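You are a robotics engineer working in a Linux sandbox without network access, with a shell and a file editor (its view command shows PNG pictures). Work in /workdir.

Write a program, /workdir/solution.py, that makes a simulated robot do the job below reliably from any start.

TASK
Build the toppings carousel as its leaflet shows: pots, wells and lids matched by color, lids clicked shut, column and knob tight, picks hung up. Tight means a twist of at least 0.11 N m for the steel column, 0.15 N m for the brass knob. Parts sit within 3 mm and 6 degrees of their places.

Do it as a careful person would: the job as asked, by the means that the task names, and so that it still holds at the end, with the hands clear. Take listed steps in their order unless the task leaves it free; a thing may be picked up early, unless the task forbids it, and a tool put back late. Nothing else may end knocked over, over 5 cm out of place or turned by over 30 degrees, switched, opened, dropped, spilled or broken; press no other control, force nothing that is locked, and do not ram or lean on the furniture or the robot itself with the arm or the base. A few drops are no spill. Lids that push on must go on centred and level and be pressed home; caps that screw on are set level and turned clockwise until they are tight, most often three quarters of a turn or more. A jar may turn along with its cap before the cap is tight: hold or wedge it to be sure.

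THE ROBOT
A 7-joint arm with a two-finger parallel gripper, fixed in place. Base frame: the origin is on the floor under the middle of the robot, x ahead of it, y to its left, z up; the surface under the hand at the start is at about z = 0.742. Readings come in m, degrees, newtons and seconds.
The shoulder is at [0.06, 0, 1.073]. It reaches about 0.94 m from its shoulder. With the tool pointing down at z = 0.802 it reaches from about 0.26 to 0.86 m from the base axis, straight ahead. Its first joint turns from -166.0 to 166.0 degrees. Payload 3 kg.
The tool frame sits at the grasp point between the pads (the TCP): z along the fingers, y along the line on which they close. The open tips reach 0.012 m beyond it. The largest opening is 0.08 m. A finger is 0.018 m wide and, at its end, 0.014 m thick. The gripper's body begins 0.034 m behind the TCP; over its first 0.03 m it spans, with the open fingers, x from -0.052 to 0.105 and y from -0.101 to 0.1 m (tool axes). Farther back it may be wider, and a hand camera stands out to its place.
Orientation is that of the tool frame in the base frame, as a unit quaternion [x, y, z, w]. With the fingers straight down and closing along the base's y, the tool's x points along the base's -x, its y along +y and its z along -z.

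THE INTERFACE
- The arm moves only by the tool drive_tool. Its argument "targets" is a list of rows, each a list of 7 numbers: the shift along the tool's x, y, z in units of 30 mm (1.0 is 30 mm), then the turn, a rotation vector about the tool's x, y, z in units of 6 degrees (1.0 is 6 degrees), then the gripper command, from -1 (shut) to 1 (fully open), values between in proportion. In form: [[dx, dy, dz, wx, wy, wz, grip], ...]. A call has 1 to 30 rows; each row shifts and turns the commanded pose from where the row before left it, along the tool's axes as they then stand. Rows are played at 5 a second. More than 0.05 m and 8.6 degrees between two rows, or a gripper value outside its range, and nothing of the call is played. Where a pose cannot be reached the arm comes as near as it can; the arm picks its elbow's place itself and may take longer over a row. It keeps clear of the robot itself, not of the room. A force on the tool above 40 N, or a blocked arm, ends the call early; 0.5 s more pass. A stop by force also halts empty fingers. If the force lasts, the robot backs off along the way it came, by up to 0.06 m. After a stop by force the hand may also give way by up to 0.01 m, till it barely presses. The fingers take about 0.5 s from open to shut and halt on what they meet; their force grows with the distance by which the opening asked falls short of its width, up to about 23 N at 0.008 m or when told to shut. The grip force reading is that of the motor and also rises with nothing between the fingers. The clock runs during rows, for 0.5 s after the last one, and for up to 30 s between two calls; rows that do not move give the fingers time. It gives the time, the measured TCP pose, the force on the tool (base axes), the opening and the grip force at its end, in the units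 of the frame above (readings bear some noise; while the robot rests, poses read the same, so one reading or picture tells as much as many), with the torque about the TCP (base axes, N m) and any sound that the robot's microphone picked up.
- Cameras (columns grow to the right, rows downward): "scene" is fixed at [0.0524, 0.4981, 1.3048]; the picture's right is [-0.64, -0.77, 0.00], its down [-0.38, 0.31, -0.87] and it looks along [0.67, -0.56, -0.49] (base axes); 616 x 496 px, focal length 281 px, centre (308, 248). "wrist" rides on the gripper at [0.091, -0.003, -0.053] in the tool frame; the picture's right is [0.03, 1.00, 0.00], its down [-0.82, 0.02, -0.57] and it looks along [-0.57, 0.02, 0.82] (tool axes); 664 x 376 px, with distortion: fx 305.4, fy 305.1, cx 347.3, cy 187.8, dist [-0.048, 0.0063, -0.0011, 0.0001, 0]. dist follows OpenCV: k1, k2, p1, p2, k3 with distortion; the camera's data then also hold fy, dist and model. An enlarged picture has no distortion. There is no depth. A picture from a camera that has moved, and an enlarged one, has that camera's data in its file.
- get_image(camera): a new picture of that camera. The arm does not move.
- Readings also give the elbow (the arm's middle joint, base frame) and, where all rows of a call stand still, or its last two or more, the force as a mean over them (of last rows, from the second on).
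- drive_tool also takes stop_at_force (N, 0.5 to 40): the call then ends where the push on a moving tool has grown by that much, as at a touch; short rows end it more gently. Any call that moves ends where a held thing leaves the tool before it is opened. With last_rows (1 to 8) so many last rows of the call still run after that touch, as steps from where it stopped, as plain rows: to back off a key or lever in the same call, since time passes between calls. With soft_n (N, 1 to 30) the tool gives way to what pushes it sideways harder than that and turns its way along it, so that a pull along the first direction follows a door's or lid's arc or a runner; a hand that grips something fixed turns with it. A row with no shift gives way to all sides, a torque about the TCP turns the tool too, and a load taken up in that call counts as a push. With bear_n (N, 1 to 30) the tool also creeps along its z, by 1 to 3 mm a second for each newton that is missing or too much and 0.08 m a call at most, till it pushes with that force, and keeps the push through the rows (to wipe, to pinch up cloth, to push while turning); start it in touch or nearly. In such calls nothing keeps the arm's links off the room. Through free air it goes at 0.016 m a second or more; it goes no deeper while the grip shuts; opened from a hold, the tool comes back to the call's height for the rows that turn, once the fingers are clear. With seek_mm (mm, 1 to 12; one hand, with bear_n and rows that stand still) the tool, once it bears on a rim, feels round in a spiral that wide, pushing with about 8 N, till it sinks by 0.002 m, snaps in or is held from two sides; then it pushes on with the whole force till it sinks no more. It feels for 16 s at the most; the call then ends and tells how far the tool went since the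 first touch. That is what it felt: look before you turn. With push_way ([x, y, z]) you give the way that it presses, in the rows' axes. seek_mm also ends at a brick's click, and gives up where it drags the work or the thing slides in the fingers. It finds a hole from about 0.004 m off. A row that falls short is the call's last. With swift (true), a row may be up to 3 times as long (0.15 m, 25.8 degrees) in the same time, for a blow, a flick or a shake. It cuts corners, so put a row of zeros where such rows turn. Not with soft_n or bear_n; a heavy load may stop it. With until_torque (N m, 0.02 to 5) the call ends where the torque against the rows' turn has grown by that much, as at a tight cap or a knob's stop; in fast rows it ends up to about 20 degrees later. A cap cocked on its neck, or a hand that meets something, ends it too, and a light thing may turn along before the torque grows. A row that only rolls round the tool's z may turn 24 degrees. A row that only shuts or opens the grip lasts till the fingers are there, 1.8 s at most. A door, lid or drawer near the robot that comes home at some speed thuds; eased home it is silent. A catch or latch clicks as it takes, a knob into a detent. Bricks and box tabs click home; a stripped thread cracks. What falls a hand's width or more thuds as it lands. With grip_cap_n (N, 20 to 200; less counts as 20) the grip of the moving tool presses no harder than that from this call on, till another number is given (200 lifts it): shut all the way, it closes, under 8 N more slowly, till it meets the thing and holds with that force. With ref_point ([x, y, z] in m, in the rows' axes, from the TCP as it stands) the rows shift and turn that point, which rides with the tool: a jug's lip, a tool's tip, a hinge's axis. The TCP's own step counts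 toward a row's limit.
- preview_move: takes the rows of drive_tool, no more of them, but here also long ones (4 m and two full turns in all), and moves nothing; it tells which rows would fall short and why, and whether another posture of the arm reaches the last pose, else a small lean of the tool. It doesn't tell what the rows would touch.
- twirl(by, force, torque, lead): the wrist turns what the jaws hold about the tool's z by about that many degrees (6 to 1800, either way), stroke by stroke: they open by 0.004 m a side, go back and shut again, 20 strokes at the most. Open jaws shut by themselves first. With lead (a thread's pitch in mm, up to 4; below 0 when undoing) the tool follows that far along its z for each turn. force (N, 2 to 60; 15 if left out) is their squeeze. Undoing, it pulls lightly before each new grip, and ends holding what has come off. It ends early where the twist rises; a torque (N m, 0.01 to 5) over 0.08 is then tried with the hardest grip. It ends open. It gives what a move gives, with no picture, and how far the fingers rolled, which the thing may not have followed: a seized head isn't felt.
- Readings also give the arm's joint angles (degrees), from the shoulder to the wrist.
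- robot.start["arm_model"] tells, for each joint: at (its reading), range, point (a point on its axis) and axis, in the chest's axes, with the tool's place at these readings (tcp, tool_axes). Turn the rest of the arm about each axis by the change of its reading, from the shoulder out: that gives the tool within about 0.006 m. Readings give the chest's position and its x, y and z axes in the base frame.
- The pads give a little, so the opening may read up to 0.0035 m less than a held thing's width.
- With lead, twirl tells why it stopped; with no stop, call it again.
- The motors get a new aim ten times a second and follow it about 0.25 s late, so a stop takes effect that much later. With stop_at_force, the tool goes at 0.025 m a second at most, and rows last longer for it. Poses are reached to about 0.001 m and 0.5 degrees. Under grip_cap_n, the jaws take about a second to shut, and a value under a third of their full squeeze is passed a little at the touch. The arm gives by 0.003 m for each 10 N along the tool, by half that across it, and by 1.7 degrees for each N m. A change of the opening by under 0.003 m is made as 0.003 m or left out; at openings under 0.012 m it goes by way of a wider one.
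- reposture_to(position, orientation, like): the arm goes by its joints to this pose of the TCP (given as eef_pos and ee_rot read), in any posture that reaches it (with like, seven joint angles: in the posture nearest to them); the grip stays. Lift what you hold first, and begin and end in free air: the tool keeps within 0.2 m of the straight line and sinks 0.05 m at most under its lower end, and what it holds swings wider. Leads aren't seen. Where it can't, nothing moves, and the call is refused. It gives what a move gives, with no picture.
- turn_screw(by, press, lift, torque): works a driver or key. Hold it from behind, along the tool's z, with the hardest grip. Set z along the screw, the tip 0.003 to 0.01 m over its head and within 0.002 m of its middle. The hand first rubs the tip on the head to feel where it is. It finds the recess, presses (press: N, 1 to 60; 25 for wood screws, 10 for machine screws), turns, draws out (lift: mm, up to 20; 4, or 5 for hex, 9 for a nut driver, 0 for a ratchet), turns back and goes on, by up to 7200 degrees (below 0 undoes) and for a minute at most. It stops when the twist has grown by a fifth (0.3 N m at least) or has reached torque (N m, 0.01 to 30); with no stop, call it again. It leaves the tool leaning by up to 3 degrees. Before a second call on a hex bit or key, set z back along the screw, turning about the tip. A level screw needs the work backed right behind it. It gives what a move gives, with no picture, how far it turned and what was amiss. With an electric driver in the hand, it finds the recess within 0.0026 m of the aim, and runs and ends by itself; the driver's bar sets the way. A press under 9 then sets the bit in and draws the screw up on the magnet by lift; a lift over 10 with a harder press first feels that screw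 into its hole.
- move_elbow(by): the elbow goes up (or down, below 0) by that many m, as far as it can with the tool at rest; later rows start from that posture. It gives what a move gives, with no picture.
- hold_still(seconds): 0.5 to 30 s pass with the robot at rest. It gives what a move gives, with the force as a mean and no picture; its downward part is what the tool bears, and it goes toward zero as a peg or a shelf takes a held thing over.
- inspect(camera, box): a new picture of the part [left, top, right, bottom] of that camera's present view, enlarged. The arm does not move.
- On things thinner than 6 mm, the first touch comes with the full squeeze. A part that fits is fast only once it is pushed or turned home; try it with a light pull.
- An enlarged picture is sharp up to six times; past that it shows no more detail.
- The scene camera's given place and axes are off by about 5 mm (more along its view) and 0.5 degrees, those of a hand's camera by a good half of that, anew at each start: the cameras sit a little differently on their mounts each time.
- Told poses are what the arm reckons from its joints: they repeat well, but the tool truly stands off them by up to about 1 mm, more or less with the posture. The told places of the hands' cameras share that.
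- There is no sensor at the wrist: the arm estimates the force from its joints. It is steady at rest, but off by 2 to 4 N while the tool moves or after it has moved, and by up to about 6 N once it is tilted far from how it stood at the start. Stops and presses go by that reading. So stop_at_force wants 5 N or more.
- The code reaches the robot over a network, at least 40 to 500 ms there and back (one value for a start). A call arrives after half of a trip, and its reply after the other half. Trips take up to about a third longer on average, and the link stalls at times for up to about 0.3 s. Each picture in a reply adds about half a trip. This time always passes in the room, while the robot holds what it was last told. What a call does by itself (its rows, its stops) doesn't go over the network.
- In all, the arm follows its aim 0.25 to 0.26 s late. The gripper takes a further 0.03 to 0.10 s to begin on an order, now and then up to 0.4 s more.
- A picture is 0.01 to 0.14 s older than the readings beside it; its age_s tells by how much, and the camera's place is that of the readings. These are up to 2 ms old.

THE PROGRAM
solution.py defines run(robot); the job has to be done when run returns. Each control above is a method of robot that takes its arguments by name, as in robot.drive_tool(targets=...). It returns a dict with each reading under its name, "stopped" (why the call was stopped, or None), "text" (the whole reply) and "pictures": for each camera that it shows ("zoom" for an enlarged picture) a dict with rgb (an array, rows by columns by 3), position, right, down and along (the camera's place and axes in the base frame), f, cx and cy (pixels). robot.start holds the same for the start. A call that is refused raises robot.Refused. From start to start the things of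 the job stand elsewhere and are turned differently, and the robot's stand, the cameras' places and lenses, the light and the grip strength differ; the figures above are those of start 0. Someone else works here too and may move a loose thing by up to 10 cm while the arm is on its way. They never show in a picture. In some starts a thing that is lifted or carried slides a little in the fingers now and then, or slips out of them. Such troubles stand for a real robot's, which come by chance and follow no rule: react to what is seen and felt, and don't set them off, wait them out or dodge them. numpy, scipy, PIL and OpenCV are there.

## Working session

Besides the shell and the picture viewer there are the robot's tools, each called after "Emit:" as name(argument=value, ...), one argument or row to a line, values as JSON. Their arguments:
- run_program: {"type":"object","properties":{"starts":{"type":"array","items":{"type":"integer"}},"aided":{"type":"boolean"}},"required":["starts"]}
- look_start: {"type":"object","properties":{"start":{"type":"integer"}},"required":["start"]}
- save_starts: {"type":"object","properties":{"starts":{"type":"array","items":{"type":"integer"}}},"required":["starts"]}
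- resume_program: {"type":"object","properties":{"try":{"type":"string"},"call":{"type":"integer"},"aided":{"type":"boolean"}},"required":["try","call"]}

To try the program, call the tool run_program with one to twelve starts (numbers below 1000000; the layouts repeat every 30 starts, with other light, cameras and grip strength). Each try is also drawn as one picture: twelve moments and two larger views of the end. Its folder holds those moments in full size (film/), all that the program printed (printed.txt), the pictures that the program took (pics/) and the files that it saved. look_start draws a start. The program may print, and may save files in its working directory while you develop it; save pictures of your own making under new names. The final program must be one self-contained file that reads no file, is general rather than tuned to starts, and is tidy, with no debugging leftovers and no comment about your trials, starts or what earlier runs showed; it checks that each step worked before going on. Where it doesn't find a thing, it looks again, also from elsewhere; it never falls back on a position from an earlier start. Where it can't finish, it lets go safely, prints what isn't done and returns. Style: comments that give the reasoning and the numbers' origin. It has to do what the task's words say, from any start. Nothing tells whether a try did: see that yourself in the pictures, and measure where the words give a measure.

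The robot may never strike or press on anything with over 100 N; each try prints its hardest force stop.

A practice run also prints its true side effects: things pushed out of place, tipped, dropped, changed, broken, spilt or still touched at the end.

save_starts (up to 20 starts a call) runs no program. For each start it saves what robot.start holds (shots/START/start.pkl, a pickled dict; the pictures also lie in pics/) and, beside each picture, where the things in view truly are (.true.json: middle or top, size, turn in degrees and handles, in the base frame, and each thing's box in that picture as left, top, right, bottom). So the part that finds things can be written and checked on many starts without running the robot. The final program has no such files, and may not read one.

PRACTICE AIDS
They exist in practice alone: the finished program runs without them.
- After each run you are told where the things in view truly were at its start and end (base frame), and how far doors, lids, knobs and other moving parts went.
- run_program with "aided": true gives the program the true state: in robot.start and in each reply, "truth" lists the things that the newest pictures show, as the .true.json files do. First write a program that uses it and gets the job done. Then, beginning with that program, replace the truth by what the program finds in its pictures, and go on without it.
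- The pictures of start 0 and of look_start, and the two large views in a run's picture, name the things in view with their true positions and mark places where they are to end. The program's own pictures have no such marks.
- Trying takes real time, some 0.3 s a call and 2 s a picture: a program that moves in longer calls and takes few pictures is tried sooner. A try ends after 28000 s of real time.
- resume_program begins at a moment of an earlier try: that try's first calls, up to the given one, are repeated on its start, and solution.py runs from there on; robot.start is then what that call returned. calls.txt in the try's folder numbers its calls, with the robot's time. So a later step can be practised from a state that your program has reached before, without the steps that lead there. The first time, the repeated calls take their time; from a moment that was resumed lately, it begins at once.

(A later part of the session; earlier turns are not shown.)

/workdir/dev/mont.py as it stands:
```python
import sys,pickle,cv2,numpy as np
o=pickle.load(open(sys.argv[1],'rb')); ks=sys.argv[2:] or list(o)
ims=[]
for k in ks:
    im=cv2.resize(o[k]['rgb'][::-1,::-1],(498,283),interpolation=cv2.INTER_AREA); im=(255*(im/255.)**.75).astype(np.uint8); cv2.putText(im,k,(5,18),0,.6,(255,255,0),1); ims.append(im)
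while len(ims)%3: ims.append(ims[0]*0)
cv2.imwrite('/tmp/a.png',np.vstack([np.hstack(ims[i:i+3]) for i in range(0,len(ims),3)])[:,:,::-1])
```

View /tmp/a.png

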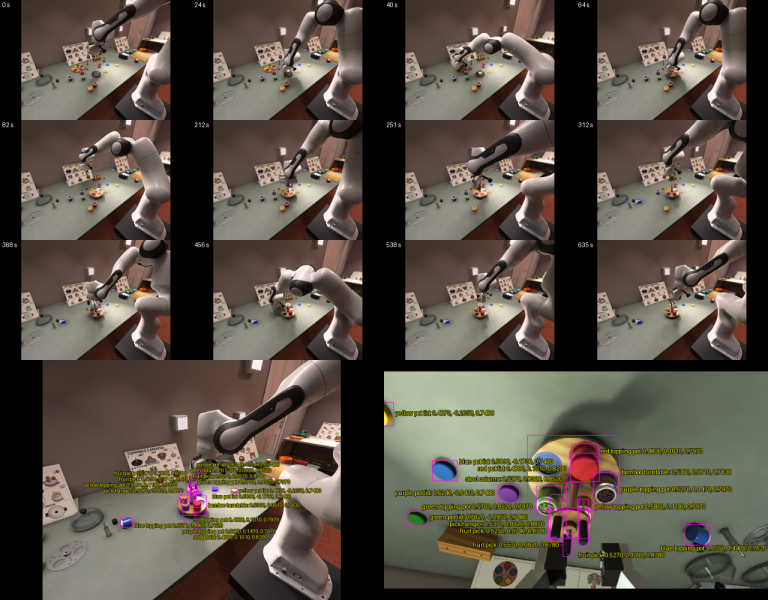

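Emit:
run_program(
  starts=[30,31,32,33,34,35,36,38,39,40,41,42],
  aided=true,
)

```text
start 30: the program ran to its end; ended at 59 s after 37 calls; force stops 0; side effects: none; picture: runs/012_start30/film.png
truly, at the start (base frame, m): carousel base middle [0.535, 0.091, 0.775], turned -80.0 degrees; brass ring middle [0.693, -0.206, 0.747], turned 169.0 degrees; bamboo turntable middle [0.786, 0.208, 0.757], turned -78.0 degrees; pick hanger middle [0.503, -0.038, 0.749], turned 35.0 degrees; red topping pot middle [0.409, 0.214, 0.765], turned -74.0 degrees; blue topping pot middle [0.638, 0.37, 0.765], turned 112.0 degrees; green topping pot middle [0.561, 0.254, 0.765], turned -139.0 degrees; yellow topping pot middle [0.393, 0.277, 0.765], turned -166.0 degrees; purple topping pot middle [0.651, 0.219, 0.765], turned 62.0 degrees; fruit pick middle [0.811, -0.105, 0.788], turned 75.0 degrees; fruit pick middle [0.805, -0.147, 0.788], turned -136.0 degrees; fruit pick middle [0.799, -0.189, 0.788], turned 127.0 degrees; steel column middle [0.782, 0.054, 0.794], turned 98.0 degrees; brass knob middle [0.685, 0.126, 0.753], turned 54.0 degrees; red pot lid middle [0.668, -0.088, 0.748], turned 44.0 degrees; blue pot lid middle [0.589, -0.173, 0.748], turned 33.0 degrees
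truly, at the end (base frame, m): carousel base middle [0.535, 0.091, 0.775], turned -80.0 degrees; brass ring middle [0.693, -0.206, 0.747], turned 169.0 degrees; bamboo turntable middle [0.786, 0.208, 0.757], turned -78.0 degrees; pick hanger middle [0.503, -0.038, 0.749], turned 35.0 degrees; red topping pot middle [0.409, 0.214, 0.765], turned -74.0 degrees; blue topping pot middle [0.638, 0.37, 0.765], turned 112.0 degrees; green topping pot middle [0.561, 0.254, 0.765], turned -139.0 degrees; yellow topping pot middle [0.393, 0.277, 0.765], turned -166.0 degrees; purple topping pot middle [0.651, 0.219, 0.765], turned 62.0 degrees; fruit pick middle [0.811, -0.105, 0.788], turned 75.0 degrees; fruit pick middle [0.805, -0.147, 0.788], turned -136.0 degrees; fruit pick middle [0.799, -0.189, 0.788], turned 127.0 degrees; steel column middle [0.782, 0.054, 0.794], turned 98.0 degrees; brass knob middle [0.685, 0.126, 0.753], turned 54.0 degrees; red pot lid middle [0.668, -0.088, 0.748], turned 44.0 degrees; blue pot lid middle [0.589, -0.173, 0.748], turned 33.0 degrees
None None [7.0, -1.9, 4.1, 162.1, 4.0, -5.1, -184.0]

start 31: the program ran to its end; ended at 54 s after 37 calls; force stops 0; side effects: none; picture: runs/012_start31/film.png
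truly, at the start (base frame, m): carousel base middle [0.679, 0.043, 0.783], turned -6.0 degrees; brass ring middle [0.47, 0.061, 0.754], turned 126.0 degrees; bamboo turntable middle [0.828, 0.214, 0.764], turned -165.0 degrees; pick hanger middle [0.398, -0.06, 0.756], turned 163.0 degrees; red topping pot middle [0.672, 0.331, 0.773], turned -19.0 degrees; blue topping pot middle [0.659, 0.183, 0.773], turned 103.0 degrees; green topping pot middle [0.441, 0.113, 0.773], turned -19.0 degrees; yellow topping pot middle [0.618, 0.275, 0.773], turned 102.0 degrees; purple topping pot middle [0.512, 0.215, 0.773], turned 57.0 degrees; fruit pick middle [0.774, -0.116, 0.796], turned 171.0 degrees; fruit pick middle [0.773, -0.16, 0.796], turned 14.0 degrees; fruit pick middle [0.772, -0.204, 0.796], turned -49.0 degrees; steel column middle [0.764, -0.037, 0.802], turned 84.0 degrees; brass knob middle [0.812, -0.056, 0.76], turned 57.0 degrees; red pot lid middle [0.568, -0.223, 0.755], turned -127.0 degrees; blue pot lid middle [0.71, -0.113, 0.755], turned -29.0 degrees
truly, at the end (base frame, m): carousel base middle [0.679, 0.043, 0.783], turned -6.0 degrees; brass ring middle [0.47, 0.061, 0.754], turned 126.0 degrees; bamboo turntable middle [0.828, 0.214, 0.764], turned -165.0 degrees; pick hanger middle [0.398, -0.06, 0.756], turned 163.0 degrees; red topping pot middle [0.672, 0.331, 0.773], turned -19.0 degrees; blue topping pot middle [0.659, 0.183, 0.773], turned 103.0 degrees; green topping pot middle [0.441, 0.113, 0.773], turned -19.0 degrees; yellow topping pot middle [0.618, 0.275, 0.773], turned 102.0 degrees; purple topping pot middle [0.512, 0.215, 0.773], turned 57.0 degrees; fruit pick middle [0.774, -0.116, 0.796], turned 171.0 degrees;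 fruit pick middle [0.773, -0.16, 0.796], turned 14.0 degrees; fruit pick middle [0.772, -0.204, 0.796], turned -49.0 degrees; steel column middle [0.764, -0.037, 0.802], turned 84.0 degrees; brass knob middle [0.812, -0.056, 0.76], turned 57.0 degrees; red pot lid middle [0.568, -0.223, 0.755], turned -127.0 degrees; blue pot lid middle [0.71, -0.113, 0.755], turned -29.0 degrees

start 32: the program ran to its end; ended at 60 s after 37 calls; force stops 0; side effects: none; picture: runs/012_start32/film.png
truly, at the start (base frame, m): carousel base middle [0.597, 0.055, 0.772], turned 77.0 degrees; brass ring middle [0.648, -0.099, 0.741], turned 170.0 degrees; bamboo turntable middle [0.78, 0.284, 0.752], turned -82.0 degrees; pick hanger middle [0.405, -0.036, 0.743], turned 2.0 degrees; red topping pot middle [0.477, 0.44, 0.761], turned 75.0 degrees; blue topping pot middle [0.535, 0.326, 0.761], turned 74.0 degrees; green topping pot middle [0.638, 0.256, 0.761], turned -88.0 degrees; yellow topping pot middle [0.629, 0.359, 0.761], turned 90.0 degrees; purple topping pot middle [0.574, 0.206, 0.761], turned 74.0 degrees; fruit pick middle [0.771, -0.127, 0.785], turned 80.0 degrees; fruit pick middle [0.753, -0.171, 0.785], turned -56.0 degrees; fruit pick middle [0.735, -0.214, 0.785], turned 119.0 degrees; steel column middle [0.827, 0.1, 0.793], turned 71.0 degrees; brass knob middle [0.747, 0.119, 0.747], turned -153.0 degrees; red pot lid middle [0.602, -0.155, 0.742], turned 132.0 degrees; blue pot lid middle [0.733, 0.016, 0.742], turned 63.0 degrees
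truly, at the end (base frame, m): carousel base middle [0.597, 0.055, 0.772], turned 77.0 degrees; brass ring middle [0.648, -0.099, 0.741], turned 170.0 degrees; bamboo turntable middle [0.78, 0.284, 0.752], turned -82.0 degrees; pick hanger middle [0.405, -0.036, 0.743], turned 2.0 degrees; red topping pot middle [0.477, 0.44, 0.761], turned 75.0 degrees; blue topping pot middle [0.535, 0.326, 0.761], turned 74.0 degrees; green topping pot middle [0.638, 0.256, 0.761], turned -88.0 degrees; yellow topping pot middle [0.629, 0.359, 0.761], turned 90.0 degrees; purple topping pot middle [0.574, 0.206, 0.761], turned 74.0 degrees; fruit pick middle [0.771, -0.127, 0.785], turned 80.0 degrees; fruit pick middle [0.753, -0.171, 0.785], turned -56.0 degrees; fruit pick middle [0.735, -0.214, 0.785], turned 119.0 degrees; steel column middle [0.827, 0.1, 0.793], turned 71.0 degrees; brass knob middle [0.747, 0.119, 0.747], turned -153.0 degrees; red pot lid middle [0.602, -0.155, 0.742], turned 132.0 degrees; blue pot lid middle [0.733, 0.016, 0.742], turned 63.0 degrees

start 33: the program ran to its end; ended at 53 s after 37 calls; force stops 0; side effects: none; picture: runs/012_start33/film.png
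truly, at the start (base frame, m): carousel base middle [0.574, 0.023, 0.769], turned -19.0 degrees; brass ring middle [0.667, -0.282, 0.739], turned -153.0 degrees; bamboo turntable middle [0.797, 0.379, 0.75], turned -105.0 degrees; pick hanger middle [0.448, 0.077, 0.741], turned -170.0 degrees; red topping pot middle [0.745, 0.207, 0.759], turned 26.0 degrees; blue topping pot middle [0.54, 0.124, 0.759], turned 77.0 degrees; green topping pot middle [0.532, 0.367, 0.759], turned -162.0 degrees; yellow topping pot middle [0.566, 0.289, 0.759], turned 175.0 degrees; purple topping pot middle [0.621, 0.171, 0.759], turned 65.0 degrees; fruit pick middle [0.799, -0.232, 0.783], turned 170.0 degrees; fruit pick middle [0.796, -0.278, 0.783], turned -10.0 degrees; fruit pick middle [0.793, -0.325, 0.783], turned 99.0 degrees; steel column middle [0.702, -0.013, 0.79], turned 91.0 degrees; brass knob middle [0.679, 0.047, 0.745], turned 170.0 degrees; red pot lid middle [0.448, -0.198, 0.74], turned -104.0 degrees; blue pot lid middle [0.559, -0.346, 0.74], turned 81.0 degrees
truly, at the end (base frame, m): carousel base middle [0.574, 0.023, 0.769], turned -19.0 degrees; brass ring middle [0.667, -0.282, 0.739], turned -153.0 degrees; bamboo turntable middle [0.797, 0.379, 0.75], turned -105.0 degrees; pick hanger middle [0.448, 0.077, 0.741], turned -170.0 degrees; red topping pot middle [0.745, 0.207, 0.759], turned 26.0 degrees; blue topping pot middle [0.54, 0.124, 0.759], turned 77.0 degrees; green topping pot middle [0.532, 0.367, 0.759], turned -162.0 degrees; yellow topping pot middle [0.566, 0.289, 0.759], turned 175.0 degrees; purple topping pot middle [0.621, 0.171, 0.759], turned 65.0 degrees; fruit pick middle [0.799, -0.232, 0.783], turned 170.0 degrees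; fruit pick middle [0.796, -0.278, 0.783], turned -10.0 degrees; fruit pick middle [0.793, -0.325, 0.783], turned 99.0 degrees; steel column middle [0.702, -0.013, 0.79], turned 91.0 degrees; brass knob middle [0.679, 0.047, 0.745], turned 170.0 degrees; red pot lid middle [0.448, -0.198, 0.74], turned -104.0 degrees; blue pot lid middle [0.559, -0.346, 0.74], turned 81.0 degrees
None None [-11.5, 4.2, 6.6, 154.9, -31.5, -4.7, -155.4]

start 34: the program ran to its end; ended at 53 s after 39 calls; force stops 0; side effects: none; picture: runs/012_start34/film.png
truly, at the start (base frame, m): carousel base middle [0.668, 0.137, 0.774], turned -90.0 degrees; brass ring middle [0.758, -0.009, 0.745], turned 41.0 degrees; bamboo turntable middle [0.819, 0.357, 0.755], turned -84.0 degrees; pick hanger middle [0.616, -0.077, 0.747], turned -176.0 degrees; red topping pot middle [0.664, 0.344, 0.764], turned 121.0 degrees; blue topping pot middle [0.583, 0.298, 0.764], turned 72.0 degrees; green topping pot middle [0.544, 0.247, 0.764], turned -132.0 degrees; yellow topping pot middle [0.691, 0.435, 0.764], turned -29.0 degrees; purple topping pot middle [0.522, 0.331, 0.764], turned 67.0 degrees; fruit pick middle [0.807, -0.114, 0.787], turned -138.0 degrees; fruit pick middle [0.792, -0.155, 0.787], turned -47.0 degrees; fruit pick middle [0.777, -0.197, 0.787], turned 161.0 degrees; steel column middle [0.835, 0.076, 0.794], turned 107.0 degrees; brass knob middle [0.764, 0.167, 0.751], turned -139.0 degrees; red pot lid middle [0.604, 0.0, 0.746], turned -106.0 degrees; blue pot lid middle [0.622, -0.211, 0.746], turned -172.0 degrees
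truly, at the end (base frame, m): carousel base middle [0.668, 0.137, 0.774], turned -90.0 degrees; brass ring middle [0.758, -0.009, 0.745], turned 41.0 degrees; bamboo turntable middle [0.819, 0.357, 0.755], turned -84.0 degrees; pick hanger middle [0.616, -0.077, 0.747], turned -176.0 degrees; red topping pot middle [0.664, 0.344, 0.764], turned 121.0 degrees; blue topping pot middle [0.583, 0.298, 0.764], turned 72.0 degrees; green topping pot middle [0.544, 0.247, 0.764], turned -132.0 degrees; yellow topping pot middle [0.691, 0.435, 0.764], turned -29.0 degrees; purple topping pot middle [0.522, 0.331, 0.764], turned 67.0 degrees; fruit pick middle [0.807, -0.114, 0.787], turned -138.0 degrees; fruit pick middle [0.792, -0.155, 0.787], turned -47.0 degrees; fruit pick middle [0.777, -0.197, 0.787], turned 161.0 degrees; steel column middle [0.835, 0.076, 0.794], turned 107.0 degrees; brass knob middle [0.764, 0.167, 0.751], turned -139.0 degrees; red pot lid middle [0.604, 0.0, 0.746], turned -106.0 degrees; blue pot lid middle [0.622, -0.211, 0.746], turned -172.0 degrees

start 35: the program ran to its end; ended at 55 s after 39 calls; force stops 0; side effects: none; picture: runs/012_start35/film.png
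truly, at the start (base frame, m): carousel base middle [0.718, 0.123, 0.768], turned -75.0 degrees; brass ring middle [0.499, 0.155, 0.738], turned -106.0 degrees; bamboo turntable middle [0.831, 0.318, 0.749], turned -69.0 degrees; pick hanger middle [0.833, -0.255, 0.74], turned -74.0 degrees; red topping pot middle [0.593, 0.4, 0.758], turned -121.0 degrees; blue topping pot middle [0.504, 0.434, 0.758], turned 53.0 degrees; green topping pot middle [0.702, 0.521, 0.758], turned -147.0 degrees; yellow topping pot middle [0.589, 0.202, 0.758], turned 103.0 degrees; purple topping pot middle [0.601, 0.315, 0.758], turned -82.0 degrees; fruit pick middle [0.865, -0.006, 0.782], turned -30.0 degrees; fruit pick middle [0.844, -0.048, 0.782], turned -134.0 degrees; fruit pick middle [0.823, -0.089, 0.782], turned -4.0 degrees; steel column middle [0.771, -0.025, 0.789], turned 90.0 degrees; brass knob middle [0.825, 0.132, 0.744], turned 121.0 degrees; red pot lid middle [0.44, -0.022, 0.739], turned -90.0 degrees; blue pot lid middle [0.522, 0.066, 0.739], turned -10.0 degrees
truly, at the end (base frame, m): carousel base middle [0.718, 0.123, 0.768], turned -75.0 degrees; brass ring middle [0.499, 0.155, 0.738], turned -106.0 degrees; bamboo turntable middle [0.831, 0.318, 0.749], turned -69.0 degrees; pick hanger middle [0.833, -0.255, 0.74], turned -74.0 degrees; red topping pot middle [0.593, 0.4, 0.758], turned -121.0 degrees; blue topping pot middle [0.504, 0.434, 0.758], turned 53.0 degrees; green topping pot middle [0.702, 0.521, 0.758], turned -147.0 degrees; yellow topping pot middle [0.589, 0.202, 0.758], turned 103.0 degrees; purple topping pot middle [0.601, 0.315, 0.758], turned -82.0 degrees; fruit pick middle [0.865, -0.006, 0.782], turned -30.0 degrees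; fruit pick middle [0.844, -0.048, 0.782], turned -134.0 degrees; fruit pick middle [0.823, -0.089, 0.782], turned -4.0 degrees; steel column middle [0.771, -0.025, 0.789], turned 90.0 degrees; brass knob middle [0.825, 0.132, 0.744], turned 121.0 degrees; red pot lid middle [0.44, -0.022, 0.739], turned -90.0 degrees; blue pot lid middle [0.522, 0.066, 0.739], turned -10.0 degrees
None None [19.3, 65.7, -24.1, 39.1, 19.4, 102.8, -6.8]
None None [-66.9, -26.8, 80.2, 127.3, -29.5, 82.3, 118.7]

start 36: the program ran to its end; ended at 60 s after 37 calls; force stops 0; side effects: none; picture: runs/012_start36/film.png
truly, at the start (base frame, m): carousel base middle [0.651, 0.203, 0.775], turned 118.0 degrees; brass ring middle [0.441, -0.042, 0.745], turned 178.0 degrees; bamboo turntable middle [0.762, 0.41, 0.756], turned -82.0 degrees; pick hanger middle [0.716, -0.13, 0.747], turned -27.0 degrees; red topping pot middle [0.612, 0.488, 0.765], turned 131.0 degrees; blue topping pot middle [0.554, 0.367, 0.765], turned 106.0 degrees; green topping pot middle [0.416, 0.349, 0.765], turned 8.0 degrees; yellow topping pot middle [0.564, 0.542, 0.765], turned -176.0 degrees; purple topping pot middle [0.468, 0.292, 0.765], turned 72.0 degrees; fruit pick middle [0.783, -0.034, 0.789], turned -5.0 degrees; fruit pick middle [0.797, -0.078, 0.789], turned 155.0 degrees; fruit pick middle [0.812, -0.122, 0.789], turned -153.0 degrees; steel column middle [0.792, 0.149, 0.796], turned 99.0 degrees; brass knob middle [0.812, 0.232, 0.752], turned 101.0 degrees; red pot lid middle [0.457, 0.107, 0.746], turned 115.0 degrees; blue pot lid middle [0.487, 0.024, 0.746], turned 49.0 degrees
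truly, at the end (base frame, m): carousel base middle [0.651, 0.203, 0.775], turned 118.0 degrees; brass ring middle [0.441, -0.042, 0.745], turned 178.0 degrees; bamboo turntable middle [0.762, 0.41, 0.756], turned -82.0 degrees; pick hanger middle [0.716, -0.13, 0.747], turned -27.0 degrees; red topping pot middle [0.612, 0.488, 0.765], turned 131.0 degrees; blue topping pot middle [0.554, 0.367, 0.765], turned 106.0 degrees; green topping pot middle [0.416, 0.349, 0.765], turned 8.0 degrees; yellow topping pot middle [0.564, 0.542, 0.765], turned -176.0 degrees; purple topping pot middle [0.468, 0.292, 0.765], turned 72.0 degrees; fruit pick middle [0.783, -0.034, 0.789], turned -5.0 degrees; fruit pick middle [0.797, -0.078, 0.789], turned 155.0 degrees; fruit pick middle [0.812, -0.122, 0.789], turned -153.0 degrees; steel column middle [0.792, 0.149, 0.796], turned 99.0 degrees; brass knob middle [0.812, 0.232, 0.752], turned 101.0 degrees; red pot lid middle [0.457, 0.107, 0.746], turned 115.0 degrees; blue pot lid middle [0.487, 0.024, 0.746], turned 49.0 degrees

start 38: the program ran to its end; ended at 63 s after 37 calls; force stops 0; side effects: none; picture: runs/012_start38/film.png
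truly, at the start (base frame, m): carousel base middle [0.338, 0.403, 0.772], turned -128.0 degrees; brass ring middle [0.7, 0.401, 0.744], turned 38.0 degrees; bamboo turntable middle [0.262, 0.817, 0.754], turned -131.0 degrees; pick hanger middle [0.635, 0.313, 0.746], turned 66.0 degrees; red topping pot middle [0.276, 0.608, 0.762], turned 51.0 degrees; blue topping pot middle [0.146, 0.627, 0.762], turned 43.0 degrees; green topping pot middle [0.053, 0.474, 0.762], turned -143.0 degrees; yellow topping pot middle [0.087, 0.704, 0.762], turned -159.0 degrees; purple topping pot middle [0.264, 0.541, 0.762], turned 151.0 degrees; fruit pick middle [0.582, 0.549, 0.785], turned 0.0 degrees; fruit pick middle [0.61, 0.516, 0.785], turned 19.0 degrees; fruit pick middle [0.638, 0.483, 0.785], turned -93.0 degrees; steel column middle [0.523, 0.626, 0.791], turned 175.0 degrees; brass knob middle [0.379, 0.58, 0.75], turned 91.0 degrees; red pot lid middle [0.508, 0.324, 0.745], turned -79.0 degrees; blue pot lid middle [0.333, 0.271, 0.745], turned 20.0 degrees
truly, at the end (base frame, m): carousel base middle [0.338, 0.403, 0.772], turned -128.0 degrees; brass ring middle [0.7, 0.401, 0.744], turned 38.0 degrees; bamboo turntable middle [0.262, 0.817, 0.754], turned -131.0 degrees; pick hanger middle [0.635, 0.313, 0.746], turned 66.0 degrees; red topping pot middle [0.276, 0.608, 0.762], turned 51.0 degrees; blue topping pot middle [0.146, 0.627, 0.762], turned 43.0 degrees; green topping pot middle [0.053, 0.474, 0.762], turned -143.0 degrees; yellow topping pot middle [0.087, 0.704, 0.762], turned -159.0 degrees; purple topping pot middle [0.264, 0.541, 0.762], turned 151.0 degrees; fruit pick middle [0.582, 0.549, 0.785], turned 0.0 degrees; fruit pick middle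 [0.61, 0.516, 0.785], turned 19.0 degrees; fruit pick middle [0.638, 0.483, 0.785], turned -93.0 degrees; steel column middle [0.523, 0.626, 0.791], turned 175.0 degrees; brass knob middle [0.379, 0.58, 0.75], turned 91.0 degrees; red pot lid middle [0.508, 0.324, 0.745], turned -79.0 degrees; blue pot lid middle [0.333, 0.271, 0.745], turned 20.0 degrees

start 39: the program ran to its end; ended at 52 s after 37 calls; force stops 0; side effects: none; picture: runs/012_start39/film.png
truly, at the start (base frame, m): carousel base middle [0.543, 0.082, 0.771], turned -79.0 degrees; brass ring middle [0.736, -0.033, 0.744], turned 34.0 degrees; bamboo turntable middle [0.816, 0.274, 0.753], turned -19.0 degrees; pick hanger middle [0.565, -0.021, 0.746], turned -110.0 degrees; red topping pot middle [0.704, 0.345, 0.762], turned 55.0 degrees; blue topping pot middle [0.505, 0.231, 0.762], turned 96.0 degrees; green topping pot middle [0.555, 0.302, 0.762], turned -29.0 degrees; yellow topping pot middle [0.617, 0.436, 0.762], turned -180.0 degrees; purple topping pot middle [0.628, 0.252, 0.762], turned 160.0 degrees; fruit pick middle [0.818, -0.155, 0.784], turned 175.0 degrees; fruit pick middle [0.819, -0.197, 0.784], turned 73.0 degrees; fruit pick middle [0.82, -0.239, 0.784], turned -23.0 degrees; steel column middle [0.857, 0.118, 0.79], turned 67.0 degrees; brass knob middle [0.653, 0.076, 0.75], turned -87.0 degrees; red pot lid middle [0.645, -0.362, 0.744], turned 19.0 degrees; blue pot lid middle [0.588, -0.125, 0.744], turned -72.0 degrees
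truly, at the end (base frame, m): carousel base middle [0.543, 0.082, 0.771], turned -79.0 degrees; brass ring middle [0.736, -0.033, 0.744], turned 34.0 degrees; bamboo turntable middle [0.816, 0.274, 0.753], turned -19.0 degrees; pick hanger middle [0.565, -0.021, 0.746], turned -110.0 degrees; red topping pot middle [0.704, 0.345, 0.762], turned 55.0 degrees; blue topping pot middle [0.505, 0.231, 0.762], turned 96.0 degrees; green topping pot middle [0.555, 0.302, 0.762], turned -29.0 degrees; yellow topping pot middle [0.617, 0.436, 0.762], turned -180.0 degrees; purple topping pot middle [0.628, 0.252, 0.762], turned 160.0 degrees; fruit pick middle [0.818, -0.155, 0.784], turned 175.0 degrees; fruit pick middle [0.819, -0.197, 0.784], turned 73.0 degrees; fruit pick middle [0.82, -0.239, 0.784], turned -23.0 degrees; steel column middle [0.857, 0.118, 0.79], turned 67.0 degrees; brass knob middle [0.653, 0.076, 0.75], turned -87.0 degrees; blue pot lid middle [0.588, -0.125, 0.744], turned -72.0 degrees; green pot lid middle [0.748, -0.281, 0.744], turned -103.0 degrees

start 40: the program ran to its end; ended at 53 s after 37 calls; force stops 0; side effects: none; picture: runs/012_start40/film.png
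truly, at the start (base frame, m): carousel base middle [0.549, 0.121, 0.779], turned 80.0 degrees; brass ring middle [0.609, -0.072, 0.751], turned 127.0 degrees; bamboo turntable middle [0.747, 0.279, 0.761], turned -78.0 degrees; pick hanger middle [0.672, -0.243, 0.753], turned 85.0 degrees; red topping pot middle [0.421, 0.313, 0.77], turned -150.0 degrees; blue topping pot middle [0.457, 0.14, 0.77], turned -67.0 degrees; green topping pot middle [0.401, 0.25, 0.77], turned 69.0 degrees; yellow topping pot middle [0.604, 0.319, 0.77], turned -155.0 degrees; purple topping pot middle [0.583, 0.251, 0.77], turned 81.0 degrees; fruit pick middle [0.781, -0.106, 0.792], turned 0.0 degrees; fruit pick middle [0.788, -0.149, 0.792], turned -153.0 degrees; fruit pick middle [0.795, -0.192, 0.792], turned -170.0 degrees; steel column middle [0.661, 0.108, 0.799], turned 85.0 degrees; brass knob middle [0.741, 0.144, 0.757], turned 172.0 degrees; red pot lid middle [0.379, -0.266, 0.752], turned 103.0 degrees; blue pot lid middle [0.499, -0.249, 0.752], turned 169.0 degrees
truly, at the end (base frame, m): carousel base middle [0.549, 0.121, 0.779], turned 80.0 degrees; brass ring middle [0.609, -0.072, 0.751], turned 127.0 degrees; bamboo turntable middle [0.747, 0.279, 0.761], turned -78.0 degrees; pick hanger middle [0.672, -0.243, 0.753], turned 85.0 degrees; red topping pot middle [0.421, 0.313, 0.77], turned -150.0 degrees; blue topping pot middle [0.457, 0.14, 0.77], turned -67.0 degrees; green topping pot middle [0.401, 0.25, 0.77], turned 69.0 degrees; yellow topping pot middle [0.604, 0.319, 0.77], turned -155.0 degrees; purple topping pot middle [0.583, 0.251, 0.77], turned 81.0 degrees; fruit pick middle [0.781, -0.106, 0.792], turned 0.0 degrees; fruit pick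 middle [0.788, -0.149, 0.792], turned -153.0 degrees; fruit pick middle [0.795, -0.192, 0.792], turned -170.0 degrees; steel column middle [0.661, 0.108, 0.799], turned 85.0 degrees; brass knob middle [0.741, 0.144, 0.757], turned 172.0 degrees; red pot lid middle [0.379, -0.266, 0.752], turned 103.0 degrees; blue pot lid middle [0.499, -0.249, 0.752], turned 169.0 degrees

start 41: the program ran to its end; ended at 53 s after 37 calls; force stops 0; side effects: none; picture: runs/012_start41/film.png
truly, at the start (base frame, m): carousel base middle [0.632, 0.227, 0.78], turned -88.0 degrees; brass ring middle [0.581, -0.054, 0.75], turned 152.0 degrees; bamboo turntable middle [0.719, 0.481, 0.76], turned -59.0 degrees; pick hanger middle [0.508, 0.226, 0.752], turned -1.0 degrees; red topping pot middle [0.493, 0.547, 0.769], turned -91.0 degrees; blue topping pot middle [0.38, 0.374, 0.769], turned 104.0 degrees; green topping pot middle [0.555, 0.382, 0.769], turned -77.0 degrees; yellow topping pot middle [0.585, 0.49, 0.769], turned -61.0 degrees; purple topping pot middle [0.476, 0.391, 0.769], turned 114.0 degrees; fruit pick middle [0.719, 0.07, 0.793], turned -56.0 degrees; fruit pick middle [0.718, 0.024, 0.793], turned -29.0 degrees; fruit pick middle [0.716, -0.021, 0.793], turned 108.0 degrees; steel column middle [0.735, 0.223, 0.8], turned 75.0 degrees; brass knob middle [0.763, 0.314, 0.756], turned -173.0 degrees; red pot lid middle [0.425, 0.166, 0.751], turned 63.0 degrees; blue pot lid middle [0.791, -0.081, 0.751], turned -167.0 degrees
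truly, at the end (base frame, m): carousel base middle [0.632, 0.227, 0.78], turned -88.0 degrees; brass ring middle [0.581, -0.054, 0.75], turned 152.0 degrees; bamboo turntable middle [0.719, 0.481, 0.76], turned -59.0 degrees; pick hanger middle [0.508, 0.226, 0.752], turned -1.0 degrees; red topping pot middle [0.493, 0.547, 0.769], turned -91.0 degrees; blue topping pot middle [0.38, 0.374, 0.769], turned 104.0 degrees; green topping pot middle [0.555, 0.382, 0.769], turned -77.0 degrees; yellow topping pot middle [0.585, 0.49, 0.769], turned -61.0 degrees; purple topping pot middle [0.476, 0.391, 0.769], turned 114.0 degrees; fruit pick middle [0.719, 0.07, 0.793], turned -56.0 degrees; fruit pick middle [0.718, 0.024, 0.793], turned -29.0 degrees; steel column middle [0.735, 0.223, 0.8], turned 75.0 degrees; brass knob middle [0.763, 0.314, 0.756], turned -173.0 degrees; red pot lid middle [0.425, 0.166, 0.751], turned 63.0 degrees; green pot lid middle [0.506, 0.069, 0.751], turned 15.0 degrees; yellow pot lid middle [0.634, 0.05, 0.751], turned -115.0 degrees

start 42: the program ran to its end; ended at 60 s after 37 calls; force stops 0; side effects: none; picture: runs/012_start42/film.png
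truly, at the start (base frame, m): carousel base middle [0.482, 0.288, 0.772], turned 120.0 degrees; brass ring middle [0.531, 0.154, 0.741], turned 28.0 degrees; bamboo turntable middle [0.762, 0.466, 0.752], turned -86.0 degrees; pick hanger middle [0.664, 0.158, 0.744], turned 174.0 degrees; red topping pot middle [0.502, 0.465, 0.761], turned -113.0 degrees; blue topping pot middle [0.317, 0.337, 0.761], turned 146.0 degrees; green topping pot middle [0.606, 0.494, 0.761], turned -81.0 degrees; yellow topping pot middle [0.519, 0.561, 0.761], turned -135.0 degrees; purple topping pot middle [0.53, 0.401, 0.761], turned 87.0 degrees; fruit pick middle [0.734, 0.079, 0.786], turned 45.0 degrees; fruit pick middle [0.767, 0.046, 0.786], turned -94.0 degrees; fruit pick middle [0.8, 0.012, 0.786], turned -35.0 degrees; steel column middle [0.775, 0.243, 0.793], turned 77.0 degrees; brass knob middle [0.698, 0.258, 0.748], turned 49.0 degrees; red pot lid middle [0.444, 0.102, 0.742], turned -18.0 degrees; blue pot lid middle [0.56, -0.08, 0.742], turned -28.0 degrees
truly, at the end (base frame, m): carousel base middle [0.482, 0.288, 0.772], turned 120.0 degrees; brass ring middle [0.531, 0.154, 0.741], turned 28.0 degrees; bamboo turntable middle [0.762, 0.466, 0.752], turned -86.0 degrees; pick hanger middle [0.664, 0.158, 0.744], turned 174.0 degrees; red topping pot middle [0.502, 0.465, 0.761], turned -113.0 degrees; blue topping pot middle [0.317, 0.337, 0.761], turned 146.0 degrees; green topping pot middle [0.606, 0.494, 0.761], turned -81.0 degrees; yellow topping pot middle [0.519, 0.561, 0.761], turned -135.0 degrees; purple topping pot middle [0.53, 0.401, 0.761], turned 87.0 degrees; fruit pick middle [0.734, 0.079, 0.786], turned 45.0 degrees; fruit pick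 middle [0.767, 0.046, 0.786], turned -94.0 degrees; fruit pick middle [0.8, 0.012, 0.786], turned -35.0 degrees; steel column middle [0.775, 0.243, 0.793], turned 77.0 degrees; brass knob middle [0.698, 0.258, 0.748], turned 49.0 degrees; red pot lid middle [0.444, 0.102, 0.742], turned -18.0 degrees; blue pot lid middle [0.56, -0.08, 0.742], turned -28.0 degrees
```

```bash
cd /workdir && python3 dev/mont.py runs/011_start37/out.pkl first wide0 wide1 wide2 wide3 wide4 wide5 wide6 leaflet
```

```text
(no output)
```

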